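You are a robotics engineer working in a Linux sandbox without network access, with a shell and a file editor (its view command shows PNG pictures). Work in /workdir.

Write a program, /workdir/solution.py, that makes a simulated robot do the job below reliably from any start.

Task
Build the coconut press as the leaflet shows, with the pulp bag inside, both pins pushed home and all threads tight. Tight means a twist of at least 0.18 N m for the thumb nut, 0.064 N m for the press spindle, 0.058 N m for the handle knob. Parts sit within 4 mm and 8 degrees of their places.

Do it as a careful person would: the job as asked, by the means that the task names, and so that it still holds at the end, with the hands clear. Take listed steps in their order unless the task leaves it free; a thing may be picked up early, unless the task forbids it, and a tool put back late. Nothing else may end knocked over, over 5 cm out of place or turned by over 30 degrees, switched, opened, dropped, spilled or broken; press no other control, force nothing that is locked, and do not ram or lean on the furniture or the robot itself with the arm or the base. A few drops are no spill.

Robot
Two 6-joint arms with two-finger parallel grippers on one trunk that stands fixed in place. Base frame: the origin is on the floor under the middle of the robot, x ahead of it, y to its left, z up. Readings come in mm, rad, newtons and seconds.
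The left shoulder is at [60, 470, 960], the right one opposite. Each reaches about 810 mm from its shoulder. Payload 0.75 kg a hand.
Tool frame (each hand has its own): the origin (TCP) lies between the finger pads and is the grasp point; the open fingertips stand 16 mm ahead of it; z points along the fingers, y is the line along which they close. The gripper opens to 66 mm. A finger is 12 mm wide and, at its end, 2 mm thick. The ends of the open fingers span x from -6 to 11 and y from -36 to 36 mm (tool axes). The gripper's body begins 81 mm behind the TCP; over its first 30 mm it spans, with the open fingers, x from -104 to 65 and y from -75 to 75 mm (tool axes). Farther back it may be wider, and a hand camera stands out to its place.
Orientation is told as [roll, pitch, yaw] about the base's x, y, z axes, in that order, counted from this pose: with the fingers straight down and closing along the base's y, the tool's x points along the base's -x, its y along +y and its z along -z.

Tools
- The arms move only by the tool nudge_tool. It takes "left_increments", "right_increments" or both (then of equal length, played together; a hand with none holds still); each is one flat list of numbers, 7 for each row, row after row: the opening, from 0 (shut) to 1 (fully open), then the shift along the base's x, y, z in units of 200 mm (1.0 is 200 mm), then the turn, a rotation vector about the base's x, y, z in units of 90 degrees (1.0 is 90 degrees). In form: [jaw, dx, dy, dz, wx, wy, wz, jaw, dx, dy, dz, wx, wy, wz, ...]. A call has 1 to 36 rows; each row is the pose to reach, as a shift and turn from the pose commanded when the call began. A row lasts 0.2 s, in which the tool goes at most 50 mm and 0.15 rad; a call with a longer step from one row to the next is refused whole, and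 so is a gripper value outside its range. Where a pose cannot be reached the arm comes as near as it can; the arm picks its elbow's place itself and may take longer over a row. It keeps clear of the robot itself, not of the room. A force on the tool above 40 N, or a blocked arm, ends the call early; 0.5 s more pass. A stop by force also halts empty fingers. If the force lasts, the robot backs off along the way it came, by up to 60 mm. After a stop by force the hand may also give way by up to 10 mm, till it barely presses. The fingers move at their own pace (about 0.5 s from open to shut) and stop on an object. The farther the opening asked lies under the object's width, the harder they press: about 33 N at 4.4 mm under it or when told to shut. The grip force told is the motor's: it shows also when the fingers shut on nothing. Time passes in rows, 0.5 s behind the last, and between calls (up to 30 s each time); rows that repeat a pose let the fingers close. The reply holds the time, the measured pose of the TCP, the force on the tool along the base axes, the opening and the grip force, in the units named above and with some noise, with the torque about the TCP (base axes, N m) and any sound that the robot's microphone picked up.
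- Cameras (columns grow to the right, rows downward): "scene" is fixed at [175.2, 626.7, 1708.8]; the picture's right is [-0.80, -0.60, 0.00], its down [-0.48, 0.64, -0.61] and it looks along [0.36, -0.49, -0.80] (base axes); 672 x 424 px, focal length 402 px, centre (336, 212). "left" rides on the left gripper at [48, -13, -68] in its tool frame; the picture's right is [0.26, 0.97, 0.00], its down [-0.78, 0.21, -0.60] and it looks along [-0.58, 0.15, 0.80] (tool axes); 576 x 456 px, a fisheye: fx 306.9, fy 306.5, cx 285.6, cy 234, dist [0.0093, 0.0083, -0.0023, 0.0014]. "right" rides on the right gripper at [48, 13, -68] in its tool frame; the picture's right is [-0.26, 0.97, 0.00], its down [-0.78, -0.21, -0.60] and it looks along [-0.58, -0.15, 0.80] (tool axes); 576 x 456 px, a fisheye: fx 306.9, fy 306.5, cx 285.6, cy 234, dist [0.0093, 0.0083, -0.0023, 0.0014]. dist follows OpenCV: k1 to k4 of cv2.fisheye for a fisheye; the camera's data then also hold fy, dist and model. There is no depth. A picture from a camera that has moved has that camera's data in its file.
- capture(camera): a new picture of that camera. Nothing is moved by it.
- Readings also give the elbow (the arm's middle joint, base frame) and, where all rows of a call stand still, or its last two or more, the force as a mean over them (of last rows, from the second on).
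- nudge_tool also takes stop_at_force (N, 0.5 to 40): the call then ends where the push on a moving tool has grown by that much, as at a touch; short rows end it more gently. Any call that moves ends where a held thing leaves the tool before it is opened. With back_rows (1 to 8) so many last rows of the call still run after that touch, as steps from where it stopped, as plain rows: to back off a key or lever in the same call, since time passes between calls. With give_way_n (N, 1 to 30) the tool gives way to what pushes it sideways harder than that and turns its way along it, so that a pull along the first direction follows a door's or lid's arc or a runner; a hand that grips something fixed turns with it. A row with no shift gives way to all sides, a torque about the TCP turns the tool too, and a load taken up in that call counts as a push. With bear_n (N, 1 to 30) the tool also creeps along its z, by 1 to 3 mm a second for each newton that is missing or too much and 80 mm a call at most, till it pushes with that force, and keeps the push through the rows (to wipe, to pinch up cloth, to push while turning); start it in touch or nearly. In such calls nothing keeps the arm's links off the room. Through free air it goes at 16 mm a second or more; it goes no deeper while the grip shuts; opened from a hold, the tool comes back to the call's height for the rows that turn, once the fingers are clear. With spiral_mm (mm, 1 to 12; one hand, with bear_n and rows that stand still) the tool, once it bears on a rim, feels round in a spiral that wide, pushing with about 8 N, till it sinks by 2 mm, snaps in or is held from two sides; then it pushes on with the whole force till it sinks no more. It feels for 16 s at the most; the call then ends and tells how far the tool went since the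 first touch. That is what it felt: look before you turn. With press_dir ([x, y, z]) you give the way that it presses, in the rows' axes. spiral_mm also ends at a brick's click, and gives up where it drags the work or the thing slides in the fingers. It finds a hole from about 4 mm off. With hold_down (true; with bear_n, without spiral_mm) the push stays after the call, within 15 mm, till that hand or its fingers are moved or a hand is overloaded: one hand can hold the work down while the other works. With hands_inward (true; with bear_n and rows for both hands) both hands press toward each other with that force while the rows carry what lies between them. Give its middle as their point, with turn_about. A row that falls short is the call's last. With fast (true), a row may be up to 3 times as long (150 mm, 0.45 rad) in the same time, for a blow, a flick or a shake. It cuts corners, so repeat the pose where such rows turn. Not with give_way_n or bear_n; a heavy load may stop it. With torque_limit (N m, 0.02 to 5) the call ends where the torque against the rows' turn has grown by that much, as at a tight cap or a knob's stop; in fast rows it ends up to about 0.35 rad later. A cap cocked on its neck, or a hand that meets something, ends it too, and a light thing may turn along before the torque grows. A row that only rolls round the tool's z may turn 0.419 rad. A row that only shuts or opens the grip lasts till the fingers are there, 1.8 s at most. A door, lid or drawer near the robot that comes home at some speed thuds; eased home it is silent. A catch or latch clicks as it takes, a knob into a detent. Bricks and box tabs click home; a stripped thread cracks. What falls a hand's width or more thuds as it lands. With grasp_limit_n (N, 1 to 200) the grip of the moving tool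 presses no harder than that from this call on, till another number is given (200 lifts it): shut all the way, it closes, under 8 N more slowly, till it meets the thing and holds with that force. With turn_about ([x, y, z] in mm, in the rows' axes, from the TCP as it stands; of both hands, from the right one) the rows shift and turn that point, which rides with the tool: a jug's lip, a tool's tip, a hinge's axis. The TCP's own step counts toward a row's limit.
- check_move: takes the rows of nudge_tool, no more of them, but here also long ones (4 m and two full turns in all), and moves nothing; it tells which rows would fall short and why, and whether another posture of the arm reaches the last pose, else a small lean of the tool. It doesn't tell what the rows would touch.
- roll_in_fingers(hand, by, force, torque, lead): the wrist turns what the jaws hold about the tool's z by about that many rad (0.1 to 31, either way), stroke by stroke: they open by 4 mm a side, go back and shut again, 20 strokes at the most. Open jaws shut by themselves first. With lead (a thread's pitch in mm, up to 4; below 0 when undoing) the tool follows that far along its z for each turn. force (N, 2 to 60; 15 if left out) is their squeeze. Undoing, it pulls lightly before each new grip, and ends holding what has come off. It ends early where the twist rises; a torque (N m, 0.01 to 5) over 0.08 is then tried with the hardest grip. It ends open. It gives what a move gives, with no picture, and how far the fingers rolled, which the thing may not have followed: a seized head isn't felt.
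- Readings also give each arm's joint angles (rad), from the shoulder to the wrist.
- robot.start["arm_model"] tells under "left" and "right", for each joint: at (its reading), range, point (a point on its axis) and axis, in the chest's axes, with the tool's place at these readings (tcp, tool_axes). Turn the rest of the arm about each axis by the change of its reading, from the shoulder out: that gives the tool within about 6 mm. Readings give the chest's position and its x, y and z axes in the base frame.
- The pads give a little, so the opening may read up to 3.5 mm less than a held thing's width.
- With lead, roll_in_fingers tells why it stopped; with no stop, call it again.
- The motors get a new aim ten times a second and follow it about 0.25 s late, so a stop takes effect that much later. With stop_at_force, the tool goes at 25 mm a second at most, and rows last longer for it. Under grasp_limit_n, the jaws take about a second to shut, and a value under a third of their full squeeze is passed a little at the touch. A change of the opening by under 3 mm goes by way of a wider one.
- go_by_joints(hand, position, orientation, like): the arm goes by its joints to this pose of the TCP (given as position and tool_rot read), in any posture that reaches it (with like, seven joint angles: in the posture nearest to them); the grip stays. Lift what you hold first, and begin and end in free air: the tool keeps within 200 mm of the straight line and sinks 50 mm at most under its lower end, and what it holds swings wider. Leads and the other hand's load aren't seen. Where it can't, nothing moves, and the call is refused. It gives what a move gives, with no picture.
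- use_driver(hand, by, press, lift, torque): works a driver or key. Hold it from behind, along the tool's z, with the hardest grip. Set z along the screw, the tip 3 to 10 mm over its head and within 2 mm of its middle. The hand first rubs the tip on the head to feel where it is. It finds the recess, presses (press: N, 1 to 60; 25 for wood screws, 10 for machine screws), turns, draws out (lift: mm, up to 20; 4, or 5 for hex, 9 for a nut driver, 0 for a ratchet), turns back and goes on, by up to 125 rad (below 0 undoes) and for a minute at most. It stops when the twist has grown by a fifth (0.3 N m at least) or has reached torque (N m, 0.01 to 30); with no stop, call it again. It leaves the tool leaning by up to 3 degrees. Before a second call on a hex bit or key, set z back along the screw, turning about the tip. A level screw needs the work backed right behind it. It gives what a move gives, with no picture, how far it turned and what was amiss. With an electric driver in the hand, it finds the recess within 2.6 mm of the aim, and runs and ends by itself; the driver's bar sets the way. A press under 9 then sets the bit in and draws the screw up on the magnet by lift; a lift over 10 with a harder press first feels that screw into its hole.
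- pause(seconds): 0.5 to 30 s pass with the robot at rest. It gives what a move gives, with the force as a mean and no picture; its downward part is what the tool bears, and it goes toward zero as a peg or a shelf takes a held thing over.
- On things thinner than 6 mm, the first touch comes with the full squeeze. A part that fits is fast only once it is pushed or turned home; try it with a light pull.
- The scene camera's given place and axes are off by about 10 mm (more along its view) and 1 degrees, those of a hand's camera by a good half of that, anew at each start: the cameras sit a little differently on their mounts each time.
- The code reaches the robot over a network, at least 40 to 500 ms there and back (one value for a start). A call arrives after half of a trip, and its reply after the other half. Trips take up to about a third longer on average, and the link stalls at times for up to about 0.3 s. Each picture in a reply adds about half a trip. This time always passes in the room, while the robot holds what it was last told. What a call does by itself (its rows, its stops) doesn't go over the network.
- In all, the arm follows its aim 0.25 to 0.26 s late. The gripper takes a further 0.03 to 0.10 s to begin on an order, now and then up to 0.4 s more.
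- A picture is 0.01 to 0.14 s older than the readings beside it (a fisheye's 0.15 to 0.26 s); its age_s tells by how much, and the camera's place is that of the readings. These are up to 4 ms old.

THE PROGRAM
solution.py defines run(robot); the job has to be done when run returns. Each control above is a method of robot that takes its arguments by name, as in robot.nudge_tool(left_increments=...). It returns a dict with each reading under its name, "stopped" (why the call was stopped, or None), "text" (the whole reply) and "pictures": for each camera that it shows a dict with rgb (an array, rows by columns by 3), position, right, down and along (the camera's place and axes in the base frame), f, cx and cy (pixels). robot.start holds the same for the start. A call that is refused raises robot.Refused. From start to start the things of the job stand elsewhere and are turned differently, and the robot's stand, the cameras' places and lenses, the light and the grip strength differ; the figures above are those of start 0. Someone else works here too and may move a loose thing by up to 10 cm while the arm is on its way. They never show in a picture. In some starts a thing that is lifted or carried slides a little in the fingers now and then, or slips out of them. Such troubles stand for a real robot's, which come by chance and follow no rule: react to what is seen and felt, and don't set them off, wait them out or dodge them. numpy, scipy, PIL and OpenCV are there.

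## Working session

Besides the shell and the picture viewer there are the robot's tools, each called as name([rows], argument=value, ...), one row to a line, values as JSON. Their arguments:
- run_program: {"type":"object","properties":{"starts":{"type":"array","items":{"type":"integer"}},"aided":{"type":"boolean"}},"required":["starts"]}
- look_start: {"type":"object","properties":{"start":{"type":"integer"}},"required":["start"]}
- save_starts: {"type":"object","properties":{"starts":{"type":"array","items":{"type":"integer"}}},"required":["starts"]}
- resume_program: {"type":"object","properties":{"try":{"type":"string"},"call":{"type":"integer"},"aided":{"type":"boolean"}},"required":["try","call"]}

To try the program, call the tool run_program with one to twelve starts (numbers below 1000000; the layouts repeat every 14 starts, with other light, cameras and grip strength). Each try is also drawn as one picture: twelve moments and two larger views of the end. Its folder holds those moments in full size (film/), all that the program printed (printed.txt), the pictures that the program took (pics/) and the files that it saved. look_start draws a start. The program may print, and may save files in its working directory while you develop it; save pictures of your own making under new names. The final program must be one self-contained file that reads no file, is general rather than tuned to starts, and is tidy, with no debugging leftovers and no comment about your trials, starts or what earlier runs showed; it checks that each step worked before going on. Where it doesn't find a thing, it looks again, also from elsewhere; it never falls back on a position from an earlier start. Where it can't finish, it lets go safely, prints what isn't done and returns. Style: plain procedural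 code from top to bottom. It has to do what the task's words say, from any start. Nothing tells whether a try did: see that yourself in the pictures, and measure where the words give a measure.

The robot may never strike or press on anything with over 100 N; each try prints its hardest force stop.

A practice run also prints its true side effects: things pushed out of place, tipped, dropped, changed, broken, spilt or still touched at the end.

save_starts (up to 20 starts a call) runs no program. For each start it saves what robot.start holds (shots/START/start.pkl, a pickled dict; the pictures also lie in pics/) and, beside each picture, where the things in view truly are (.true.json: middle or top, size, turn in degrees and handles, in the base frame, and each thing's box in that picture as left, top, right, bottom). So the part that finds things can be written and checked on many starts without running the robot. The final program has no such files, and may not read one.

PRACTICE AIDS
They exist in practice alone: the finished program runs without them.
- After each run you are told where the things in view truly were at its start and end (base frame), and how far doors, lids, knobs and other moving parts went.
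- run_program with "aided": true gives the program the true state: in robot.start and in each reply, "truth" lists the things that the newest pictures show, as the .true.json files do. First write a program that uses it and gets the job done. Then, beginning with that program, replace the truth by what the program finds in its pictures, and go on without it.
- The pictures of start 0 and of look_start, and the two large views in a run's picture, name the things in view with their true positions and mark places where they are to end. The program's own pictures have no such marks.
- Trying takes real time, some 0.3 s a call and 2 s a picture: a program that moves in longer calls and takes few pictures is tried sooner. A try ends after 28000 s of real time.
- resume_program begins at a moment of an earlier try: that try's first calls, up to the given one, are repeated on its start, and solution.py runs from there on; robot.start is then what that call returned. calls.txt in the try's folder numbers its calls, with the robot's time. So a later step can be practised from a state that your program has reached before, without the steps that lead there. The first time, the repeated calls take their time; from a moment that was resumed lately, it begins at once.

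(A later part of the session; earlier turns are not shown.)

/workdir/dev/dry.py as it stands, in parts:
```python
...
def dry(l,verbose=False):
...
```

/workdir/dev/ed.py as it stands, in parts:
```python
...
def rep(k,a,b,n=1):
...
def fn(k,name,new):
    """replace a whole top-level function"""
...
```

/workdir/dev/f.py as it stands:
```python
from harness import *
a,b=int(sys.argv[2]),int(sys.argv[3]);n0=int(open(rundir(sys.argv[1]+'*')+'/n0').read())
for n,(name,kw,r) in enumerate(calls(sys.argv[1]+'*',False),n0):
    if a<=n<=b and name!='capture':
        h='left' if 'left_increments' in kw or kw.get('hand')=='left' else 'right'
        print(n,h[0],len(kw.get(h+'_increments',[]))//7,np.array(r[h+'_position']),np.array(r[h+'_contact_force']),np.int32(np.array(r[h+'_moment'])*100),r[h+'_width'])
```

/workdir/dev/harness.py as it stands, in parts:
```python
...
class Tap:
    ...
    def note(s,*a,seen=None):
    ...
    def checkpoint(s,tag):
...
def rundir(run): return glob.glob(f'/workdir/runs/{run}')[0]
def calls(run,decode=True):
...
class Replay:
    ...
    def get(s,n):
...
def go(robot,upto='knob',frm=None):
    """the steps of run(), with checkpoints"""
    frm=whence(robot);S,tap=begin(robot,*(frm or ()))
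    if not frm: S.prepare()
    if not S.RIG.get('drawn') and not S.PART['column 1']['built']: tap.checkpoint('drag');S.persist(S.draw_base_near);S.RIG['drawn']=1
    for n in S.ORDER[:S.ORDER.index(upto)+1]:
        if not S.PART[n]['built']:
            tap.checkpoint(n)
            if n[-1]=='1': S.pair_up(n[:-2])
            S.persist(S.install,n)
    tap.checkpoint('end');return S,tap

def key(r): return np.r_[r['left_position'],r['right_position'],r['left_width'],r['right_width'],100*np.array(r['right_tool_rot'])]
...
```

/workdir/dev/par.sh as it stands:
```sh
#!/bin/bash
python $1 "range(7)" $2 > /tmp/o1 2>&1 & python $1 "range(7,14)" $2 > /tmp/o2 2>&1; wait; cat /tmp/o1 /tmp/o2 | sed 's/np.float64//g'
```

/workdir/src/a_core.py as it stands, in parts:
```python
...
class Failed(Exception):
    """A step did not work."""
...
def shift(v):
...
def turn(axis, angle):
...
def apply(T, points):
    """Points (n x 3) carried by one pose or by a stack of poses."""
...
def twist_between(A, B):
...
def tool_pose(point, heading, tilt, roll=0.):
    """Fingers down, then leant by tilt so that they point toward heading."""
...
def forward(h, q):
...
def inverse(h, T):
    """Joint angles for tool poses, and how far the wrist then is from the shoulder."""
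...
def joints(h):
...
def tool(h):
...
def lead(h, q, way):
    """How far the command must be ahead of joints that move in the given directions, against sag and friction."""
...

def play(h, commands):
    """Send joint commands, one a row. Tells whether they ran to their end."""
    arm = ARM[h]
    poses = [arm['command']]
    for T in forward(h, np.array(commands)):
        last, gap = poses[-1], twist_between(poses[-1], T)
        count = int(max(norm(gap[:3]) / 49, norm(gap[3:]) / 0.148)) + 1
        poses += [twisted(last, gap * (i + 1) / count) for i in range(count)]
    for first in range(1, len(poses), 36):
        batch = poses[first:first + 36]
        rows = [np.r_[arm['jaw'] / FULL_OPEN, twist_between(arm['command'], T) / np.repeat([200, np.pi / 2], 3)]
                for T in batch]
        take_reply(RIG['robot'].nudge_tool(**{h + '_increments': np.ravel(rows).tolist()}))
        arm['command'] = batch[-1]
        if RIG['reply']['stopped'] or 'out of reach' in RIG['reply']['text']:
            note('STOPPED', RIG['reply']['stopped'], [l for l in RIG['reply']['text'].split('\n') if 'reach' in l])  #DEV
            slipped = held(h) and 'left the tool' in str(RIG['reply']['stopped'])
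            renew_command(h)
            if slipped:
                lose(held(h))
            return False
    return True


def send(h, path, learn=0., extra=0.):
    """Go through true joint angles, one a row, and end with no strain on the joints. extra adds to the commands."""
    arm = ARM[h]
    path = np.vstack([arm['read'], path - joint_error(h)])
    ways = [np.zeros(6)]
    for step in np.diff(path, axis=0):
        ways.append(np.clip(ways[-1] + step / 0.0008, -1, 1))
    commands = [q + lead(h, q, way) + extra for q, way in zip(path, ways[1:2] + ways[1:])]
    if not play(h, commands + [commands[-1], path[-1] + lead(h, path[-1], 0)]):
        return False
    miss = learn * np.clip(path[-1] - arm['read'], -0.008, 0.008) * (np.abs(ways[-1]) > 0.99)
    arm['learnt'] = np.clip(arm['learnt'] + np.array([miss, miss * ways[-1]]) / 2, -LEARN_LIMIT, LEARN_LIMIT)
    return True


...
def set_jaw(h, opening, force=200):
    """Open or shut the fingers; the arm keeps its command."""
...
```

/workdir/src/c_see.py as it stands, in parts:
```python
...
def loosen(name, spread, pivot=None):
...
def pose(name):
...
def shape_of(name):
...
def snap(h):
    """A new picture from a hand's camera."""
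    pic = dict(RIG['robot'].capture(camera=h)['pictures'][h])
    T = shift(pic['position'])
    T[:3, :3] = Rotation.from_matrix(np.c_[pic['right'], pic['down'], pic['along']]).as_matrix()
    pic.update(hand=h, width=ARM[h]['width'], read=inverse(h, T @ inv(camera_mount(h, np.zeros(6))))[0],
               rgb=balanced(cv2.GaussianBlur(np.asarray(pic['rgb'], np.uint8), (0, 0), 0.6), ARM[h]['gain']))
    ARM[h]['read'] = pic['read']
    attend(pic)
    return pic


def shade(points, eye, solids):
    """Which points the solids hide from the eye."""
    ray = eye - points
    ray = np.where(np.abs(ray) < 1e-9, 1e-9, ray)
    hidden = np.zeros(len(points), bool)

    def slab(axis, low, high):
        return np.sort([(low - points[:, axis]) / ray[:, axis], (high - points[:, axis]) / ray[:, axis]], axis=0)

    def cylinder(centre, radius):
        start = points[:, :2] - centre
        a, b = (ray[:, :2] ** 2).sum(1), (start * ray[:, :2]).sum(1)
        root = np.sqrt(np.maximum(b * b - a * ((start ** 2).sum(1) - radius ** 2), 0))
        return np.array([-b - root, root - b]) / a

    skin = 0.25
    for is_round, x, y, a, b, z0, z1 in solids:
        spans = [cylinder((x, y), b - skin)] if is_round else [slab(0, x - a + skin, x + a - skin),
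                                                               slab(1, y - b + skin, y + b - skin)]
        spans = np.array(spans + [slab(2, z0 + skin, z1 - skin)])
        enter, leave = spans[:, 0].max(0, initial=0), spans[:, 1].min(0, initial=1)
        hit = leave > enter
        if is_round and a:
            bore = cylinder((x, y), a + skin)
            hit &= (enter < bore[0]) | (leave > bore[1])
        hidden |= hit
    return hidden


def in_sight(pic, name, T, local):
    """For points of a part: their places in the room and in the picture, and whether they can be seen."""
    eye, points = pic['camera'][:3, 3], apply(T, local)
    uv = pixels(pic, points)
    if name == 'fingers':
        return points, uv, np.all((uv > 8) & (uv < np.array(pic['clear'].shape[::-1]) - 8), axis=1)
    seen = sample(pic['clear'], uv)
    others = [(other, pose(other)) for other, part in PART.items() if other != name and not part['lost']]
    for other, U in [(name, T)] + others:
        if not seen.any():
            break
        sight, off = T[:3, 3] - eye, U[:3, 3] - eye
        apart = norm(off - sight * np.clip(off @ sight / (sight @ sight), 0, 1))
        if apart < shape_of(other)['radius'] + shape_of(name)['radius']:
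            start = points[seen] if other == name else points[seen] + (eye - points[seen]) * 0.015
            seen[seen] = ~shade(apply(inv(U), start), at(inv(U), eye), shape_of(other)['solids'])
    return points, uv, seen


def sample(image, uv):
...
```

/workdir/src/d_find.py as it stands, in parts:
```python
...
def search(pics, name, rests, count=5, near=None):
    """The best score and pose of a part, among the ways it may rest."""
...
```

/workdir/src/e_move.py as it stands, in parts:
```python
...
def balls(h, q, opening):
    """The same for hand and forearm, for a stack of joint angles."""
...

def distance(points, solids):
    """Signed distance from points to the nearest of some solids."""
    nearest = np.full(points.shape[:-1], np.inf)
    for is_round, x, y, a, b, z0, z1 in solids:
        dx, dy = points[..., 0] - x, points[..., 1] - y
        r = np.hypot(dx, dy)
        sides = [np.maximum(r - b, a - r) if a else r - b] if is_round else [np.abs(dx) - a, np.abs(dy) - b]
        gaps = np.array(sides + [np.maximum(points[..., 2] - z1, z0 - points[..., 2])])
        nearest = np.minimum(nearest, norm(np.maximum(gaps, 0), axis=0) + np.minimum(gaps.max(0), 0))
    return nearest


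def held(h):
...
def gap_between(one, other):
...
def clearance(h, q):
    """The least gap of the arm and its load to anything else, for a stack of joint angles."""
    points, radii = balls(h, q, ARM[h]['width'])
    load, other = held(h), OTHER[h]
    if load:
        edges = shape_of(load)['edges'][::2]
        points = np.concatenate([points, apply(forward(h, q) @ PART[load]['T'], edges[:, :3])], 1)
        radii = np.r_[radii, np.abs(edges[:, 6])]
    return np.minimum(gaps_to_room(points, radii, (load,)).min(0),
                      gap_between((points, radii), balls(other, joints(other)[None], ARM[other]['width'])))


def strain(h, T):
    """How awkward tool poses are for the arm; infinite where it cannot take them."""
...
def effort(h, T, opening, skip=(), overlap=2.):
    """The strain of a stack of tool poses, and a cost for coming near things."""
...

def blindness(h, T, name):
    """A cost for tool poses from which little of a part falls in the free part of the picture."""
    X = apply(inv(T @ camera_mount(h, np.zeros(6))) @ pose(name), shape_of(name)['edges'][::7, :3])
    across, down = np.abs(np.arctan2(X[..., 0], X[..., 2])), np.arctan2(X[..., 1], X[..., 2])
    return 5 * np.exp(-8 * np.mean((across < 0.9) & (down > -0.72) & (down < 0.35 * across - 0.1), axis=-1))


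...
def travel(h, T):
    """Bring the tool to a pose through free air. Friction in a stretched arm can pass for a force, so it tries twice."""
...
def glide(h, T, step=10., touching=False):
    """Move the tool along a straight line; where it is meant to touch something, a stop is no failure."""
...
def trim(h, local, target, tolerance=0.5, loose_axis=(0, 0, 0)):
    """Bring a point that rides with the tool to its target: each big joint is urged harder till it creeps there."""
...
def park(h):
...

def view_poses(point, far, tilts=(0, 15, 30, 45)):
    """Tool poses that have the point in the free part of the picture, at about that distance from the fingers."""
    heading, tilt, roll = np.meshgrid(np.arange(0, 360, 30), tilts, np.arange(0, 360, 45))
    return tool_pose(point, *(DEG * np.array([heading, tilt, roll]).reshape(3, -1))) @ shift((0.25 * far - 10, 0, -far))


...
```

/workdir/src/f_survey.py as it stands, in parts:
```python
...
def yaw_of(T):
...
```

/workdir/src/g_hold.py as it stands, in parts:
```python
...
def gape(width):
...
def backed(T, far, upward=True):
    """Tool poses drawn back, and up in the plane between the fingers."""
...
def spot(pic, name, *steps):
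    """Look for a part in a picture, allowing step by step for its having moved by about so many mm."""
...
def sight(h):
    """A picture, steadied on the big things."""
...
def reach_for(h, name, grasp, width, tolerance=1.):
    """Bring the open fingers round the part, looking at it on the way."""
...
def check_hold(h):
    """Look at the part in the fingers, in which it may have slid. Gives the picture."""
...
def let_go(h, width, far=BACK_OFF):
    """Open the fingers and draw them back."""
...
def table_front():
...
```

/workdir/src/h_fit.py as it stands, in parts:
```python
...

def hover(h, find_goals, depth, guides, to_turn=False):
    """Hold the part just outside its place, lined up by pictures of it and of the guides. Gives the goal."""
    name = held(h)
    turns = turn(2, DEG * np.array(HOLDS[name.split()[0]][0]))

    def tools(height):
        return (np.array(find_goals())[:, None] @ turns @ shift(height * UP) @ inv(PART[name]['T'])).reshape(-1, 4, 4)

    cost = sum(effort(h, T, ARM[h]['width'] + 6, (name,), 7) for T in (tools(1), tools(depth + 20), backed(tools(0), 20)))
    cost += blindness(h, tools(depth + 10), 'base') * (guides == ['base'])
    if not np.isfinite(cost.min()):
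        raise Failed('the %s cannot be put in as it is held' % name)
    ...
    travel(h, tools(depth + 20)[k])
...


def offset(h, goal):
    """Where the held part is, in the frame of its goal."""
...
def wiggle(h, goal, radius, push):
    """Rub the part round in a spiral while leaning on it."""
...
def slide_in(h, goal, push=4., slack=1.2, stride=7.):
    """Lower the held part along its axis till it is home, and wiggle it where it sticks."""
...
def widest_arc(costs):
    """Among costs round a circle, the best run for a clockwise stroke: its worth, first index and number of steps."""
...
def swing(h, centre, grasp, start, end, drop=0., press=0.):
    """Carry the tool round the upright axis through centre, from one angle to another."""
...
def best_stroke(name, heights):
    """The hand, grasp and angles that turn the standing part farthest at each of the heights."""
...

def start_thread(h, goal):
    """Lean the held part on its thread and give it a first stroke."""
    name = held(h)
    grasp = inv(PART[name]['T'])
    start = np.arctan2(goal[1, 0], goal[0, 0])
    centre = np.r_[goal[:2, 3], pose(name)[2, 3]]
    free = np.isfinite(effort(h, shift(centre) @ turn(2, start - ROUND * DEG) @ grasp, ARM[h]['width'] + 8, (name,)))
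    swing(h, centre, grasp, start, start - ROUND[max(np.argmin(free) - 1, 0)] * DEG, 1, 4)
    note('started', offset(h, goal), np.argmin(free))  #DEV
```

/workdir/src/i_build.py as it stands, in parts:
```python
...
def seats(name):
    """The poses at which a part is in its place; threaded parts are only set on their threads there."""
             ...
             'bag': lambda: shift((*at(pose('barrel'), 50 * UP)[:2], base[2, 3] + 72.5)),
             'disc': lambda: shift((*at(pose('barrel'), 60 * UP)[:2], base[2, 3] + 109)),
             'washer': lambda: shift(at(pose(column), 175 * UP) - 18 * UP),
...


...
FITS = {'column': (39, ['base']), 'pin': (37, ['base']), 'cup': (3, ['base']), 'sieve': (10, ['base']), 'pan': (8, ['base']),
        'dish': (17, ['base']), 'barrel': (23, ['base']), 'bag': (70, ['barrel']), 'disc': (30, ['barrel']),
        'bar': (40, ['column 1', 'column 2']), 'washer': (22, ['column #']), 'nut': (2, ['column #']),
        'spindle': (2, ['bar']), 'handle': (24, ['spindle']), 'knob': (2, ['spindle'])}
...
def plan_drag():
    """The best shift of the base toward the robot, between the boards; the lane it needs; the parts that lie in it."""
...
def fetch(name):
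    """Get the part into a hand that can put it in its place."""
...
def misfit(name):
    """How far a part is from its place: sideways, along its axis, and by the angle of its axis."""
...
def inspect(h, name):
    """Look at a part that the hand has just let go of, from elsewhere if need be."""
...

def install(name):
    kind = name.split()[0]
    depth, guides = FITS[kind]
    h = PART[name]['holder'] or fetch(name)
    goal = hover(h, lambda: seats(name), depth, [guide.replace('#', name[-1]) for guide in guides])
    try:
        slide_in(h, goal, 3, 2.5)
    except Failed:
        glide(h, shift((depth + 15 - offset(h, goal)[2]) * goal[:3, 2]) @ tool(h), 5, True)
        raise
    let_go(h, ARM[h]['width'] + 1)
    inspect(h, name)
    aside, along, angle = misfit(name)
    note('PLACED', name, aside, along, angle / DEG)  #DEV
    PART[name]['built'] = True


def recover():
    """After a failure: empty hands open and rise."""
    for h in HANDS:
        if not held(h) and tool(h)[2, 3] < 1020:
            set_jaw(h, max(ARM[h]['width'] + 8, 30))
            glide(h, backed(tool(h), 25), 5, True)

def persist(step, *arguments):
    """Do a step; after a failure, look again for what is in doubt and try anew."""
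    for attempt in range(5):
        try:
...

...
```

View /workdir/pics/a.png

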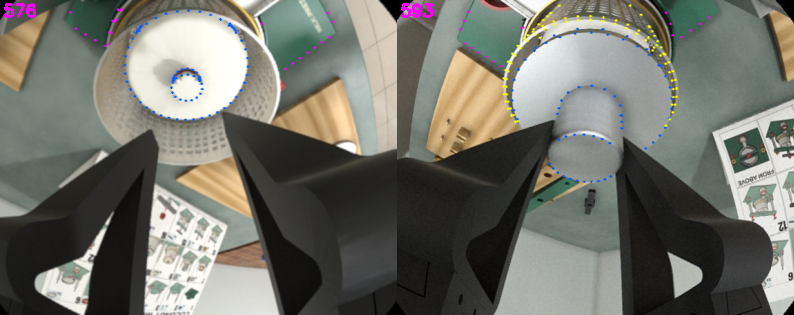

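```bash
cd /workdir/dev; python - <<'EOF'
from ed import *
rep('i',"base[2, 3] + 109","base[2, 3] + 112")
EOF
cat > t7.py <<'EOF'
from dry import *
for l in eval(sys.argv[1]):
    S,log=dry(l);way=S.plan_drag()[0];B=S.shift(way)@S.pose('base');o=[]
    for p in sorted([(-95,33,200),(95,33,200)],key=lambda p:-S.at(B,p)[1])+[(0,33,235),(0,33,200)]:
        p=S.at(B,p);r=[]
        for h in S.HANDS:
            hd=np.arctan2(*(p-S.SHOULDER[h])[1::-1]);t=np.arange(0,60)
            c=S.strain(h,S.tool_pose(p,hd,t*S.DEG));r.append(int(t[np.isfinite(c)].min(initial=99)))
        o.append(r)
    print(l,np.int32(S.pose('base')[:2,3]),np.int32(B[:2,3]),int(S.yaw_of(B)/S.DEG),int(S.table_front()),o)
EOF
bash par.sh t7.py | sort -n
```

```text
0 [613  34] [503   7] 6 362 [[31, 53], [0, 11], [16, 32], [13, 29]]
1 [521  39] [428   3] -90 310 [[0, 36], [34, 0], [17, 18], [13, 15]]
2 [514  13] [427   7] -87 306 [[0, 37], [34, 0], [15, 19], [12, 16]]
3 [515  34] [432  13] -89 314 [[0, 39], [33, 0], [15, 21], [12, 18]]
4 [528  -6] [441 -17] 94 259 [[0, 21], [33, 0], [13, 4], [9, 0]]
5 [456  24] [368   3] -91 249 [[0, 27], [25, 0], [7, 8], [3, 4]]
6 [482 -21] [389 -39] -3 255 [[0, 0], [21, 16], [7, 4], [4, 1]]
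7 [514  25] [426   3] -90 308 [[0, 36], [34, 0], [16, 18], [13, 14]]
8 [493  21] [440  -7] -178 308 [[36, 21], [5, 0], [22, 5], [19, 2]]
9 [500  61] [443   9] 3 307 [[19, 38], [0, 4], [5, 23], [2, 20]]
10 [517  18] [429  11] -91 310 [[0, 38], [32, 0], [15, 20], [12, 17]]
11 [613  30] [513  14] -12 365 [[0, 23], [40, 51], [19, 38], [16, 35]]
12 [461 -21] [373 -35] -89 256 [[0, 18], [35, 0], [16, 0], [13, 0]]
13 [521 -38] [454 -57] 0 259 [[36, 26], [3, 0], [21, 11], [18, 8]]
```

resume_program(try="022_start5", call=576, aided=true)

```text
start 5: the program ran to its end; ended at 1474 s after 139 calls; force stops 0; side effects: pr bar is still touched; picture: runs/023_start5/film.png
truly, at the start (base frame, mm): press base middle [461.0, 28.0, 775.0], turned -91.0 degrees; square column middle [526.0, -292.0, 839.0], turned -90.0 degrees; locking pin middle [351.0, -262.0, 766.0], turned -90.0 degrees; thick washer middle [488.0, -262.0, 753.0], turned -33.0 degrees; square column middle [526.0, -362.0, 839.0], turned -90.0 degrees; locking pin middle [351.0, -318.0, 766.0], turned -90.0 degrees; thick washer middle [490.0, -317.0, 753.0], turned 41.0 degrees; milk cup middle [288.0, 76.0, 756.0], turned -21.0 degrees; little sieve middle [395.0, 482.0, 752.0], turned 21.0 degrees; spouted pan middle [526.0, 415.0, 759.0], turned -170.0 degrees; drain dish middle [554.0, 244.0, 763.0], turned -90.0 degrees; perforated barrel middle [428.0, 238.0, 785.0], turned -90.0 degrees; pulp bag middle [372.0, -162.0, 777.0], turned -35.0 degrees; pressure disc middle [349.0, 347.0, 770.0], turned -81.0 degrees; cross bar middle [570.0, -315.0, 766.0], turned 90.0 degrees; turning handle middle [682.0, -279.0, 746.0], turned -51.0 degrees
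truly, at the end (base frame, mm): press base middle [383.0, 6.0, 775.0], turned -87.0 degrees; square column middle [410.0, 102.0, 849.0], turned 93.0 degrees; locking pin middle [401.0, 102.0, 786.0], turned -85.0 degrees; square column middle [420.0, -88.0, 849.0], turned -87.0 degrees; locking pin middle [411.0, -87.0, 786.0], turned -88.0 degrees; thick washer middle [490.0, -318.0, 753.0], turned 41.0 degrees; milk cup middle [320.0, 2.0, 767.0], turned -19.0 degrees; little sieve middle [318.0, 1.0, 783.0], turned 111.0 degrees; spouted pan middle [401.0, 7.0, 813.0], turned -89.0 degrees; drain dish middle [415.0, 8.0, 821.0], turned -16.0 degrees; perforated barrel middle [416.0, 7.0, 847.0], turned -56.0 degrees; pulp bag middle [415.0, 8.0, 839.0], turned -95.0 degrees; pressure disc middle [417.0, 6.0, 872.0], turned 9.0 degrees; cross bar middle [405.0, 10.0, 959.0], turned 94.0 degrees; turning handle middle [682.0, -279.0, 746.0], turned -51.0 degrees; thumb nut middle [465.0, -164.0, 757.0], turned -119.0 degrees
Failed: the bar does not go in @ run:4 go:94 persist:1829 persist:1825 install:1797 slide_in:1504
```

```bash
cd /workdir/dev; ./R 023 2500
```

```text
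== 023_start5
disc@607(2.2,-0.4,1) ~~~~<645 FAILED the bar does not go in> ~~~~<663 FAILED the bar does not go in> ~~~~<680 FAILED the bar does not go in> ~~~~<696 FAILED the bar does not go in> ~~~~<715 FAILED the bar does not go in>
```

```bash
cd /workdir/dev; ./L 023_5 607 645 "slide|wiggled|grip|grasp|saw (bar|col)" | tail -32; python v.py 023_5:620,623,627 w=390
```

```text
607 grasp bar [('left', inf, 71), ('right', 6.4, 13)]
607 grasp bar [('left', inf, 71), ('right', 6.4, 13)]
607 grasp bar [('left', inf, 71), ('right', 6.4, 13)]
607 grasp bar [('left', inf, 71), ('right', 6.4, 13)]
607 grasp bar [('left', inf, 71), ('right', 5.6, 26)]
611 saw bar 0.98 chi 1 [2.4 0.3 1.] [0.2 -1.7 0.]
613 saw bar 0.88 chi 1 [-0.1 -0.2 -0.7] [-0.1 -0.1 -0.1]
618 grip bar 29.80 30 [-0.3 -0. 0.6]
620 saw bar 0.82 chi 4 [-0.4 1. 2.6] [-0.1 6.9 -1.4]
622 saw bar 0.79 chi 0 [0. -0.1 0.2] [0. 0.2 -0.]
624 saw bar 0.83 chi 0 [0. -0. 0.1] [0. 0. 0.]
626 saw bar 0.86 chi 1 [0. 0. 0.] [0.2 0. 0.2]
636 slide [2.8 -0.9 40.8] 34.80
637 wiggled [1.5 -0.3 40.9]
638 slide [2. -1. 40.9] 33.89
639 wiggled [0.1 -0.8 40.9]
640 slide [1.6 -1.3 40.7] 33.87
641 wiggled [0.6 -0.2 40.8]
642 slide [1. -0.9 40.6] 33.77
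643 wiggled [1. -0.7 40.7]
644 slide [-0.1 -0.6 40.7] 33.74
```

View /workdir/pics/a.png

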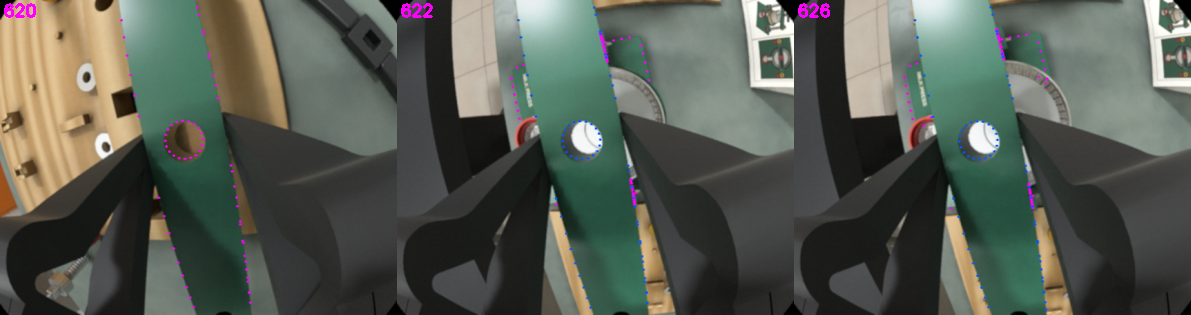

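```bash
cd /workdir/dev; cat > tr.py <<'EOF'
"""tr.py run a b regex : true places at the pictures"""
from harness import *
run=sys.argv[1].replace('_','_start');a,b=int(sys.argv[2]),int(sys.argv[3]);n0=int(open(rundir(run)+'/n0').read());last=None
for n,(name,kw,r) in enumerate(calls(run,False),n0):
    if a<=n<=b and name=='capture':
        t=r['truth'];t=t.get('things',t) if isinstance(t,dict) else t
        o=[' '.join(str(v) for k,v in x.items() if k in sys.argv[5:] or k in('middle','top','center','turn','turn_deg','yaw_deg')) or x for x in t if re.search(sys.argv[4],x['name'])]
        if o!=last: print(n,*o,sep=' | ')
        last=o
EOF
python tr.py 023_5 626 626 "bar"
```

```text
626 | {'name': 'perforated barrel', 'centre': [416.0, 7.0, 847.0], 'size': [93.0, 94.0, 70.0], 'yaw': -56.0, 'tilt': 0, 'foot_top_z': [812.0, 882.0]} | {'name': 'cross bar', 'centre': [409.0, 7.0, 948.0], 'size': [222.0, 30.0, 18.0], 'yaw': 93.0, 'tilt': 0, 'foot_top_z': [939.0, 957.0]}
```

```bash
cd /workdir/dev; python - <<'EOF'
s=open('tr.py').read()
a=s.index("        o=[");b=s.index("\n",a)
s=s[:a]+"        o=['%s %s y%d t%d'%(x['name'].split()[-1],np.int32(x['centre']),x['yaw'],x['tilt']) for x in t if re.search(sys.argv[4],x['name'])]"+s[b:]
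open('tr.py','w').write(s)
EOF
python tr.py 023_5 600 715 "cross|col|base" | head -8;  ./L 023_5 590 636 "saw base|trim" | tail -16
```

```text
607 | base [383   6 775] y-87 t0 | column [411 102 849] y93 t0 | column [421 -87 849] y-87 t0 | bar [ 570 -316  766] y91 t4
620 | base [383   6 775] y-87 t0 | column [411 102 849] y93 t0 | column [421 -87 849] y-87 t0 | bar [ 569 -316  799] y90 t9
622 | base [383   6 775] y-87 t0 | column [411 102 849] y93 t0 | column [421 -87 849] y-87 t0 | bar [414   8 960] y93 t1
624 | base [383   6 775] y-87 t0 | column [411 102 849] y93 t0 | column [421 -87 849] y-87 t0 | bar [411   6 949] y93 t1
626 | base [383   6 775] y-87 t0 | column [411 102 850] y93 t0 | column [421 -86 850] y-87 t0 | bar [409   7 948] y93 t0
647 | base [383   6 775] y-87 t0 | column [411 103 849] y93 t0 | column [420 -87 849] y-87 t0 | bar [407   7 961] y94 t2
649 | base [383   6 775] y-87 t0 | column [411 102 850] y93 t0 | column [420 -87 849] y-87 t0 | bar [406   8 949] y94 t1
651 | base [383   6 775] y-87 t0 | column [411 103 849] y93 t0 | column [420 -87 849] y-87 t0 | bar [406   8 948] y94 t1
616 trim [-0.8 -0.3 -1.5]
617 trim [-1.2 -0. -0.5]
622 saw base 0.49 chi 2 [-1.5 -0.6 -0.8] [-0.1 0.1 0.5]
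622 saw base 0.75 chi 1 [-3.7 -1. 0.] [-0. 0. 0.2]
624 saw base 0.75 chi 3 [-2. 0.6 -0.1] [-0. 0. 0.1]
626 saw base 0.67 chi 1 [-0.7 0.7 0.1] [0. 0. 0.2]
626 trim [0.2 1. 1.3]
627 trim [-1. 0.6 1.]
628 trim [-0.4 0.6 1.]
629 trim [-0.2 0.7 0.9]
630 trim [0.8 0.4 0.2]
631 trim [0.5 0.8 -0.4]
632 trim [0.7 1. 0.2]
633 trim [0.5 1.4 0.2]
634 trim [-0.4 1. 0.7]
635 trim [0.1 0.2 0.2]
```

```bash
cd /workdir/dev; python - <<'EOF'
from ed import *
rep('c',"def shade(points, eye, solids):\n    \"\"\"Which points the solids hide from the eye.\"\"\"","def shade(points, eye, solids, skin):\n    \"\"\"Which points the solids, less a skin, hide from the eye.\"\"\"")
rep('c',"    skin = 0.25\n","")
rep('c',"""            seen[seen] = ~shade(apply(inv(U), start), at(inv(U), eye), shape_of(other)['solids'])
""","""            skin = -1.2 if other != name and PART[other]['holder'] == pic['hand'] else 0.25
            seen[seen] = ~shade(apply(inv(U), start), at(inv(U), eye), shape_of(other)['solids'], skin)
""")
rep('c',"""    seen = sample(pic['clear'], uv)
""","""    centres, radii = pic['other arm'][0][0] - eye, pic['other arm'][1]
    far = norm(points - eye, axis=1, keepdims=True)
    along = (points - eye) @ centres.T / far
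    behind_arm = (along > 0) & (along < far) & ((centres ** 2).sum(1) - along ** 2 < (radii + 1) ** 2)
    seen = sample(pic['clear'], uv) & ~behind_arm.any(1)
""")
rep('c',"    ARM[h]['read'] = pic['read']\n","    ARM[h]['read'], pic['other arm'] = pic['read'], balls_now(OTHER[h])\n")
rep('e',"def distance(points, solids):","def balls_now(h):\n    return balls(h, joints(h)[None], ARM[h]['width'])\n\n\ndef distance(points, solids):")
rep('e',"    load, other = held(h), OTHER[h]\n","    load = held(h)\n")
rep('e',"""(load,)).min(0),
                      gap_between((points, radii), balls(other, joints(other)[None], ARM[other]['width'])))""","(load,)).min(0), gap_between((points, radii), balls_now(OTHER[h])))")
rep('e',"def view_poses(point, far, tilts=(0, 15, 30, 45)):","def view_poses(point, far, tilts):")
fn('e','look_at','''
def sameness(poses, pics):
    return sum(2 * np.exp(-norm(poses[:, :3, :3] - pic['tool'][:3, :3], axis=(1, 2)))
               + 2 * np.exp(-3 * norm(poses[:, :3, 2] - pic['tool'][:3, 2], axis=1)) for pic in pics)


def look_at(point, far, hands=HANDS, unlike=()):
    """A picture of the point from an easy pose that differs from those of the given pictures."""
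    poses = view_poses(point, far, (0, 15, 30, 45))
    costs = np.array([effort(h, poses, ARM[h]['width']) + effort(h, shift((0, 0, -15)) @ poses, FULL_OPEN)
                      + sameness(poses, unlike) + 2 * (1 + poses[:, 2, 2]) for h in hands])
    k, best = np.unravel_index(costs.argmin(), costs.shape)
    if not np.isfinite(costs.min()):
        raise Failed('no camera can be brought there')
    park(OTHER[hands[k]])
    travel(hands[k], poses[best])
    return snap(hands[k])


def side_views(h, point, names):
    """Two unlike poses from which this hand sees the named parts while the other hand works at the point."""
    poses = np.vstack([view_poses(point, far, (40, 55, 70, 85)) for far in (110, 150, 200)])
    cost = effort(h, shift(-20 * UP) @ poses, FULL_OPEN) + norm(poses[:, :3, 3] - point, axis=1) / 60
    poses, cost = poses[np.isfinite(cost)], cost[np.isfinite(cost)]
    q = inverse(h, poses)[0]
    cost += sum(blindness(h, poses, name, 4) for name in names) + (poses[:, 2, 2] + 0.55) ** 2
    cost[(gap_between(balls(h, q, FULL_OPEN), balls_now(OTHER[h])) < 55) | (clearance(h, q) < 25)] = np.inf
    views = []
    while len(views) < 2 and np.isfinite(cost).any():
        views.append(poses[cost.argmin()])
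        eyes = (at(poses, (48, 0, -68)) - point)[:, :2]
        cost += 4 * (eyes @ eyes[cost.argmin()] / norm(eyes, axis=1) / norm(eyes[cost.argmin()])) ** 2
    return views[::-1]
''')
rep('e',"def blindness(h, T, name):","def blindness(h, T, name, ease=8):");rep('e',"np.exp(-8 * np.mean","np.exp(-ease * np.mean")
fn('h','hover','''
def hover(h, find_goals, depth, guides, watched=False, to_turn=False):
    """Hold the part just outside its place, lined up by pictures of it and of the guides. Gives the goal."""
    name = held(h)
    turns = turn(2, DEG * np.array(HOLDS[name.split()[0]][0]))

    def tools(height):
        return (np.array(find_goals())[:, None] @ turns @ shift(height * UP) @ inv(PART[name]['T'])).reshape(-1, 4, 4)

    def look(pic, *steps):
        spot(pic, name, 0.5)
        return any([pic['base']] + [spot(pic, guide, *steps) for guide in guides if guide != 'base'])

    cost = sum(effort(h, T, ARM[h]['width'] + 6, (name,), 7) for T in (tools(1), tools(depth + 20), backed(tools(0), 20)))
    cost += blindness(h, tools(depth + 10), 'base') * (guides == ['base'])
    if not np.isfinite(cost.min()):
        raise Failed('the %s cannot be put in as it is held' % name)
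    k = widest_arc(cost)[1] if to_turn else cost.argmin()
    travel(h, tools(depth + 20)[k])
    seen = look(check_hold(h), 1, 3)
    glide(h, tools(depth + 9)[k], 5)
    views = side_views(OTHER[h], at(find_goals()[0], depth * UP / 2), guides + [name]) if watched else []
    for view in views:
        travel(OTHER[h], view)
        seen |= look(sight(OTHER[h]), 0.5, 2)
    if guides and not seen:
        PART['base']['doubt'] = True
        raise Failed('the place for the %s was not seen' % name)
    eye = OTHER[h] if views else h
    if not views:
        look(sight(eye), 0.5)
    glide(h, tools(depth + 4)[k], 5)
    for _ in range(1 + watched):
        look(sight(eye), 0.2)
        trim(h, PART[name]['T'][:3, 3], (tools(depth + 3)[k] @ PART[name]['T'])[:3, 3], 0.5, find_goals()[0][:3, 2])
        note('  lined', twist_between(tools(depth + 3)[k], tool(h)) / np.repeat([1, DEG], 3))  #DEV
    return tools(0)[k] @ PART[name]['T']
''')
fn('h','start_thread','''
def start_thread(h, goal):
    """Lean the held part on its thread and turn it, till a light pull shows that the thread has taken."""
    name = held(h)
    grasp, start = inv(PART[name]['T']), yaw_of(goal)
    free = np.isfinite(effort(h, goal @ turn(2, -ROUND * DEG) @ grasp, ARM[h]['width'] + 8, (name,), 7))
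    end = start - ROUND[np.clip(np.argmin(np.r_[free, False]) - 1, 1, 20)] * DEG
    for attempt in range(4):
        glide(h, shift(-6 * UP) @ goal @ grasp, 2.5, True)
        note('  set', offset(h, goal))  #DEV
        if attempt:
            wiggle(h, goal, 0.6 + attempt, 5)
            note('  wiggled', offset(h, goal))  #DEV
        centre = pose(name)[:3, 3]
        swing(h, centre, grasp, start, end, 1, 4)
        low = tool(h)
        note('  started', offset(h, goal), (start - end) / DEG, twist_on(h))  #DEV
        glide(h, shift(8 * UP) @ low, 2.5, True)
        note('  pulled', offset(h, goal), ARM[h]['width'])  #DEV
        if (tool(h) - low)[2, 3] < 3.5:
            glide(h, shift(-UP) @ tool(h), 2.5, True)
            return
        swing(h, goal[:3, 3] + 7 * UP, grasp, end, start)
        trim(h, PART[name]['T'][:3, 3], goal[:3, 3] + 6 * UP, 0.5, UP)
    raise Failed('the thread of the %s does not take' % name)


def twist_on(h):
    """The twist about the tool's axis, which the last joint feels with little friction."""
    return abs(forward(h, ARM[h]['read'])[:3, 2] @ RIG['reply'][h + '_moment'])


def screw(name):
    """Turn the part home stroke by stroke. The squeeze is so light that the fingers slip before the thread suffers."""
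    pitch, run, tight, squeeze = THREADS[name.split()[0]]
    top = pose(name)[2, 3]
    h, grasp, width, start, end = best_stroke(name, (top, top - run))
    note('STROKE', h, np.arccos(-grasp[2, 2]) / DEG, (start - end) / DEG)  #DEV
    park(OTHER[h])
    PART[name]['T'] = shift(pose(name)[:3, 3]) @ turn(2, yaw_of(pose(name)))
    reach_for(h, name, turn(2, start - yaw_of(pose(name))) @ grasp, width)
    drop, firm = pitch * (start - end) / (2 * np.pi), 0
    for _ in range(int(run / drop * 1.5) + 6):
        centre = pose(name)[:3, 3]
        set_jaw(h, 0, squeeze)
        swing(h, centre, grasp, start, end, drop)
        firm += twist_on(h) > tight
        note('  stroke', centre - (0, 0, TABLE), twist_on(h), ARM[h]['width'], RIG['reply'][h + '_gripper_force'], twist_between(shift(centre) @ turn(2, end) @ grasp, tool(h)) / np.repeat([1, DEG], 3))  #DEV
        if firm > 1:
            break
        set_jaw(h, gape(width))
        swing(h, centre - drop * UP, grasp, end, start)
        PART[name]['T'] = shift(-drop * UP) @ pose(name) @ turn(2, end - start)
        spot(sight(h), name, 0.7, 2)
    let_go(h, width)
''')
rep('h',"def hover(","""# For each threaded kind: pitch, how far it runs down its thread, the twist that makes it tight, and the squeeze in N.
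THREADS = {'nut': (1.25, 15, 0.18, 12), 'spindle': (4, 25, 0.064, 6), 'knob': (1, 10, 0.058, 6)}


def hover(""")
fn('i','install','''
def install(name):
    kind = name.split()[0]
    depth, guides = FITS[kind]
    h = PART[name]['holder'] or fetch(name)
    PART[name]['tries'] = PART[name].get('tries', 0) + 1
    goal = hover(h, lambda: seats(name), depth, [guide.replace('#', name[-1]) for guide in guides],
                 kind == 'bar' or PART[name]['tries'] > 1, kind in THREADS)
    try:
        if kind in THREADS:
            start_thread(h, goal)
        else:
            slide_in(h, goal, 3, 3)
    except Failed:
        if held(h):
            glide(h, shift((depth + 15 - offset(h, goal)[2]) * goal[:3, 2]) @ tool(h), 5, True)
        raise
    let_go(h, ARM[h]['width'] + 1)
    inspect(h, name)
    aside, along, angle = misfit(name)
    note('PLACED', name, aside, along, angle / DEG)  #DEV
    PART[name]['built'] = True
''')
s=open('harness.py').read()
s=s.replace("            S.persist(S.install,n)\n","            S.persist(S.install,n)\n        if n.split()[0] in S.THREADS and not S.PART[n].get('tight'): tap.checkpoint('screw '+n);S.persist(S.screw,n);S.PART[n]['tight']=True\n")
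open('harness.py','w').write(s)
EOF
sed -i 's/for attempt in range(5):/for attempt in range(2):/' ../src/i_build.py; echo "'nut 1'," > from
```

```text
(no output)
```

resume_program(try="023_start5", call=607, aided=true)

```text
start 5: the program ran to its end; ended at 1642 s after 208 calls; force stops 0; side effects: none; picture: runs/024_start5/film.png
truly, at the start (base frame, mm): press base middle [461.0, 28.0, 775.0], turned -91.0 degrees; square column middle [526.0, -292.0, 839.0], turned -90.0 degrees; locking pin middle [351.0, -262.0, 766.0], turned -90.0 degrees; thick washer middle [488.0, -262.0, 753.0], turned -33.0 degrees; square column middle [526.0, -362.0, 839.0], turned -90.0 degrees; locking pin middle [351.0, -318.0, 766.0], turned -90.0 degrees; thick washer middle [490.0, -317.0, 753.0], turned 41.0 degrees; milk cup middle [288.0, 76.0, 756.0], turned -21.0 degrees; little sieve middle [395.0, 482.0, 752.0], turned 21.0 degrees; spouted pan middle [526.0, 415.0, 759.0], turned -170.0 degrees; drain dish middle [554.0, 244.0, 763.0], turned -90.0 degrees; perforated barrel middle [428.0, 238.0, 785.0], turned -90.0 degrees; pulp bag middle [372.0, -162.0, 777.0], turned -35.0 degrees; pressure disc middle [349.0, 347.0, 770.0], turned -81.0 degrees; cross bar middle [570.0, -315.0, 766.0], turned 90.0 degrees; turning handle middle [682.0, -279.0, 746.0], turned -51.0 degrees
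truly, at the end (base frame, mm): press base middle [389.0, 9.0, 775.0], turned -91.0 degrees; square column middle [423.0, 103.0, 849.0], turned 86.0 degrees; locking pin middle [413.0, 103.0, 786.0], turned -88.0 degrees; square column middle [420.0, -86.0, 849.0], turned -91.0 degrees; locking pin middle [411.0, -86.0, 786.0], turned -91.0 degrees; thick washer middle [420.0, -86.0, 919.0], turned 98.0 degrees; milk cup middle [326.0, 9.0, 767.0], turned -22.0 degrees; little sieve middle [324.0, 7.0, 783.0], turned 107.0 degrees; spouted pan middle [407.0, 9.0, 813.0], turned -92.0 degrees; drain dish middle [420.0, 10.0, 821.0], turned -20.0 degrees; perforated barrel middle [421.0, 9.0, 847.0], turned -60.0 degrees; pulp bag middle [420.0, 10.0, 839.0], turned -99.0 degrees; pressure disc middle [422.0, 8.0, 872.0], turned 5.0 degrees; cross bar middle [422.0, 9.0, 907.0], turned 89.0 degrees; turning handle middle [682.0, -279.0, 746.0], turned -51.0 degrees; thumb nut middle [423.0, 103.0, 929.0], turned -174.0 degrees
Failed: the nut 1 has moved @ run:4 go:95 persist:1920 persist:1916 screw:1619 reach_for:1336
```

```bash
cd /workdir/dev; ./R 024 2500
```

```text
== 024_start5
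bar@650(1.9,-0.4,0) washer1@686 washer2@715 nut1@745(1.2,-3.0,1) <807 TEXT stopped in row 30 (left hand): the held thing left the tool; the commanded pose i> <807 STOPPED stopped in row 30 (left hand): the held thing left the tool; the commanded pos> <808 FAILED the left arm was stopped while turning> <815 FAILED the nut 1 has moved>
```

```bash
cd /workdir/dev; ./L 024_5 620 650 "lined|slide|saw col"| tr '\n' ';'; echo; ./L 024_5 725 815 "set|started|pulled|STROKE|stroke"; python tr.py 024_5 745 815 "nut|base" | cut -c1-90; ls -l --time-style=full-iso ../runs/02[1-4]*/{sol.py,log.txt} | cut -c40-62,75-
```

```text
623 saw column 1 0.87 chi 1 [0.1 -0.3 0.1] [0.1 0.1 0.1];623 saw column 2 0.78 chi 1 [0.4 -0.2 0.7] [-0.1 0. 0.1];625 saw column 1 0.92 chi 0 [-0.4 -0. 0.] [0. 0.1 0.2];625 saw column 2 0.82 chi 0 [0.3 -0. 0.] [0. 0.1 -0.];627 saw column 1 0.86 chi 0 [-0.2 0. 0.] [0. 0. 0.1];627 saw column 2 1.00 chi 0 [0. 0. 0.] [0. 0. -0.1];629 lined [-0.4 -0.4 0.1 0. 0.1 -0.1];630 saw column 1 0.92 chi 1 [-0.2 0.2 -0.1] [-0. -0. 0.];630 saw column 2 1.00 chi 0 [-0. -0. -0.] [0. -0. -0.1];640 lined [-0.4 -0.3 -0.6 -0.4 0.6 0.4];641 slide [0.8 -0.4 35.1] 35.36;642 slide [0.2 -0.9 23.8] 28.06;643 slide [-0.1 -0.4 16.] 16.83;644 slide [-0.8 -0.1 4.7] 8.97;645 slide [1.2 -1. -0.5] -2.28;
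737 set [-0.6 1. -5.2]
738 started [-0.7 0.5 -5.4] 75.00 0.01
739 pulled [0.2 0.4 -4.2] 26.40
745 STROKE left 5.00 300.00
759 stroke [405. 96.8 192.4] 0.02 26.90 9.80 [-0.4 -0.5 -1.7 0.1 0.2 0.3]
766 stroke [404.8 96.5 191.4] 0.06 27.60 9.80 [-0.6 0.2 -0.1 0.1 0.2 0.]
773 stroke [405.2 96.5 190.3] 0.02 26.90 9.60 [0.9 0.1 -0.7 -0. 0. 0.2]
780 stroke [404.9 96.7 189.2] 0.04 26.40 10.20 [-0.4 0.2 -0.5 0.1 0.2 0.2]
787 stroke [404.8 96.6 188.2] 0.02 27.00 9.90 [-0.7 0.3 -0.9 -0. 0.3 0.1]
794 stroke [404.8 96.6 187.1] 0.06 27.60 9.90 [-0.6 0.4 -0. -0. 0. 0.2]
801 stroke [404.7 96.8 186.] 0.01 26.80 10.40 [-0.7 0.4 -0.8 0.1 -0.1 0.1]
810 STROKE left 5.00 60.00
745 | base [383   6 775] y-87 t0
813 | base [389   9 775] y-91 t0
23 05:20:07.957807179 +/022_start5/log.txt
23 05:09:09.237843281 +/022_start5/sol.py
23 05:32:10.410770782 +/023_start5/log.txt
23 05:22:47.296188222 +/023_start5/sol.py
23 05:51:05.353885520 +/024_start5/log.txt
23 05:35:50.930640770 +/024_start5/sol.py
```

```bash
cd /workdir/dev; ./L 024_5 756 815 "saw nut|TEXT" | cut -c1-70 | head -12; python f.py 024_start5 798 809; python v.py 024_5:762,804,813 z=1.5 w=390 h=300 r=190
```

```text
763 saw nut 1 0.81 chi 0 [-0.3 -0.2 0.1] [-0.4 0.1 -0.]
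770 saw nut 1 0.79 chi 0 [0.4 0. -0.2] [-0.1 -0.1 -0.]
777 saw nut 1 0.78 chi 0 [-0.2 0.2 0.] [0.1 -0.1 0.]
784 saw nut 1 0.81 chi 0 [-0.1 0. -0.1] [-0.1 0.1 -0.]
791 saw nut 1 0.78 chi 0 [-0. -0.1 -0.1] [-0.2 0.3 -0.]
798 saw nut 1 0.84 chi 0 [-0. 0.1 -0.1] [0. -0. -0.]
805 saw nut 1 0.75 chi 0 [-0.1 0. -0.1] [0.1 -0. -0.]
807 TEXT stopped in row 30 (left hand): the held thing left the tool; 
813 saw nut 1 0.77 chi 1 [1.5 -0.9 0.2] [0.6 0.2 -0.1]
815 saw nut 1 0.82 chi 1 [0. -0.4 -0.6] [-0.1 0.2 0.]
799 l 2 [411.1 100.6 941.5] [ 3.2 -3.6 -0.7] [  3 -10   0] 26.9
800 l 36 [409.3  98.4 939.9] [-13.   13.8  -0.8] [-36 -17   5] 26.8
801 l 7 [409.2  99.6 939.8] [-3.4  3.4 -0.3] [-10 -21  -1] 26.8
802 l 2 [409.   99.9 940.2] [-5.1  4.1 -4.2] [-13 -13  -2] 40.8
803 l 36 [413.4 100.4 940.5] [-13.3  14.7  -3.7] [-11 -26  -7] 40.8
804 l 7 [411.1 100.6 941.3] [ 0.  -1.5 -1.9] [3 4 4] 40.8
806 l 2 [411.1 100.6 941.5] [ 0.9 -1.2  0.5] [10 -5  3] 26.9
807 l 36 [425.4 118.1 940.9] [ 8.5 -7.3  7. ] [12 27 -1] 0.0
808 l 0 [425.3 118.4 940.7] [10.5 -9.7  4.5] [ 0  5 -1] 0.0
809 l 2 [425.4 118.6 940.7] [ 0.7 -0.7 -0.5] [  0 -12  -4] 30.0
```

View /workdir/pics/a.png

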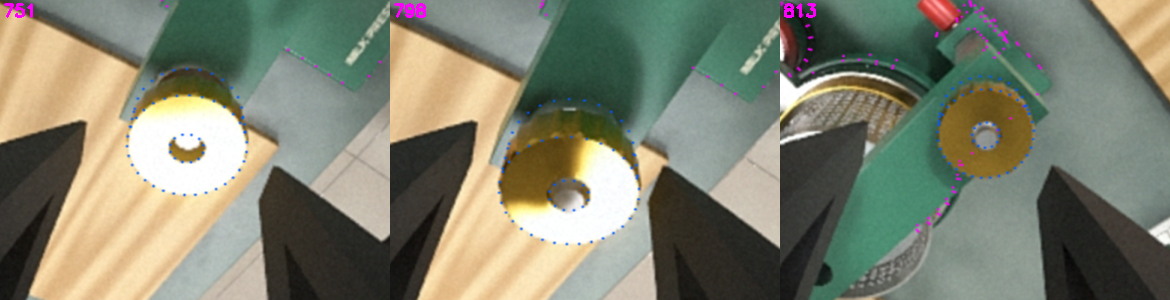

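```bash
cd /workdir/dev; python - <<'EOF'
from harness import *
for n,(name,kw,r) in enumerate(calls('024_start5',False),607):
    if n==807: print(r['stopped'])
from ed import *
rep('a',"def play(h, commands):","def play(h, commands, **limits):")
rep('a',"np.ravel(rows).tolist()}))","np.ravel(rows).tolist()}, **limits))")
rep('a',"def send(h, path, learn=0., extra=0.):","def send(h, path, learn=0., **limits):")
rep('a'," extra adds to the commands.","");rep('a',"lead(h, q, way) + extra for","lead(h, q, way) for")
rep('a',"path[-1] + lead(h, path[-1], 0)]):","path[-1] + lead(h, path[-1], 0)], **limits):")
fn('h','swing','''
def swing(h, centre, grasp, start, end, drop=0., step=0.135, **limits):
    """Carry the tool round the upright axis through centre, from one angle to another. Tells whether it got there."""
    shares = np.linspace(0, 1, int(abs(end - start) / step) + 2)[1:]
    poses = shift(centre - np.outer(drop * shares, UP)) @ turn(2, start + (end - start) * shares) @ grasp
    return send(h, inverse(h, poses)[0], **limits)
''')
rep('h',"swing(h, centre, grasp, start, end, 1, 4)","swing(h, centre - 4 * UP, grasp, start, end, 1)")
rep('h',"shift(-6 * UP) @ goal","shift(-9 * UP) @ goal")
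fn('h','screw','''
def screw(name):
    """Turn the part home stroke by stroke."""
    pitch, run, tight, squeeze = THREADS[name.split()[0]]
    top = pose(name)[2, 3]
    h, grasp, width, start, end = best_stroke(name, (top, top - run))
    note('STROKE', h, np.arccos(-grasp[2, 2]) / DEG, (start - end) / DEG)  #DEV
    park(OTHER[h])
    PART[name]['T'] = shift(pose(name)[:3, 3]) @ turn(2, yaw_of(pose(name)))
    reach_for(h, name, turn(2, start - yaw_of(pose(name))) @ grasp, width)
    drop = pitch * (start - end) / (2 * np.pi)
    for _ in range(int(run / drop * 1.5) + 12):
        centre = pose(name)[:3, 3]
        set_jaw(h, 0, squeeze)
        free = swing(h, centre, grasp, start, end, drop, torque_limit=0.8 * tight)
        now = start + 0.3 - (start + 0.3 - yaw_of(tool(h) @ inv(grasp))) % (2 * np.pi)
        note('  stroke', centre - (0, 0, TABLE), (start - now) / DEG, twist_on(h), ARM[h]['width'], RIG['reply'][h + '_gripper_force'], twist_between(shift(centre) @ turn(2, now) @ grasp, tool(h))[:3])  #DEV
        if not free:
            log = []
            for i in range(min(30, int((now - end + 0.1) / 0.015))):
                swing(h, centre, grasp, now - 0.015 * i, now - 0.015 * (i + 1))
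                off = twist_between(shift(centre) @ turn(2, now) @ grasp, tool(h))
                log.append('%d:%d' % (-1000 * off[5], 100 * twist_on(h)))
                if twist_on(h) > 2.5 * tight:
                    break
            note('TIGHT', *log, off[:3], ARM[h]['width'])
            if twist_on(h) > tight:
                break
        set_jaw(h, gape(width))
        swing(h, centre - drop * UP * free, grasp, now, start)
        PART[name]['T'] = shift(-drop * UP * free) @ pose(name) @ turn(2, now - start)
        spot(sight(h), name, 1, 3)
    let_go(h, width)
    loosen(name, (0, 0, 2, 0, 0, 0.4))
    spot(sight(h), name, 1, 3)
''')
rep('h',"(1.25, 15, 0.18, 12)","(1.25, 10, 0.18, 15)");rep('h',"0.064, 6","0.064, 10");rep('h',"0.058, 6","0.058, 10")
EOF
echo "'knob'," > from
```

```text
stopped in row 30 (left hand): the held thing left the tool; the commanded pose is now the measured one
```

resume_program(try="024_start5", call=745, aided=true)

```text
start 5: the program ran to its end; ended at 2535 s after 511 calls; force stops 6, the hardest at 40 N; side effects: none; picture: runs/025_start5/film.png
truly, at the start (base frame, mm): press base middle [461.0, 28.0, 775.0], turned -91.0 degrees; square column middle [526.0, -292.0, 839.0], turned -90.0 degrees; locking pin middle [351.0, -262.0, 766.0], turned -90.0 degrees; thick washer middle [488.0, -262.0, 753.0], turned -33.0 degrees; square column middle [526.0, -362.0, 839.0], turned -90.0 degrees; locking pin middle [351.0, -318.0, 766.0], turned -90.0 degrees; thick washer middle [490.0, -317.0, 753.0], turned 41.0 degrees; milk cup middle [288.0, 76.0, 756.0], turned -21.0 degrees; little sieve middle [395.0, 482.0, 752.0], turned 21.0 degrees; spouted pan middle [526.0, 415.0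, 759.0], turned -170.0 degrees; drain dish middle [554.0, 244.0, 763.0], turned -90.0 degrees; perforated barrel middle [428.0, 238.0, 785.0], turned -90.0 degrees; pulp bag middle [372.0, -162.0, 777.0], turned -35.0 degrees; pressure disc middle [349.0, 347.0, 770.0], turned -81.0 degrees; cross bar middle [570.0, -315.0, 766.0], turned 90.0 degrees; turning handle middle [682.0, -279.0, 746.0], turned -51.0 degrees
truly, at the end (base frame, mm): press base middle [385.0, -3.0, 775.0], turned -89.0 degrees; square column middle [416.0, 93.0, 849.0], turned 91.0 degrees; locking pin middle [406.0, 93.0, 786.0], turned -87.0 degrees; thick washer middle [416.0, 92.0, 919.0], turned 55.0 degrees; square column middle [420.0, -97.0, 849.0], turned -89.0 degrees; locking pin middle [411.0, -97.0, 786.0], turned -89.0 degrees; thick washer middle [420.0, -97.0, 919.0], turned 106.0 degrees; milk cup middle [323.0, -5.0, 767.0], turned -20.0 degrees; little sieve middle [321.0, -7.0, 783.0], turned 109.0 degrees; spouted pan middle [406.0, -2.0, 813.0], turned -90.0 degrees; drain dish middle [420.0, -1.0, 821.0], turned -18.0 degrees; perforated barrel middle [421.0, -2.0, 847.0], turned -57.0 degrees; pulp bag middle [420.0, -1.0, 839.0], turned -97.0 degrees; pressure disc middle [422.0, -3.0, 872.0], turned 7.0 degrees; cross bar middle [418.0, -2.0, 907.0], turned 92.0 degrees; turning handle middle [682.0, -279.0, 746.0], turned -51.0 degrees
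Failed: the spindle was not found @ run:4 go:95 persist:1930 persist:1925 locate:1812
```

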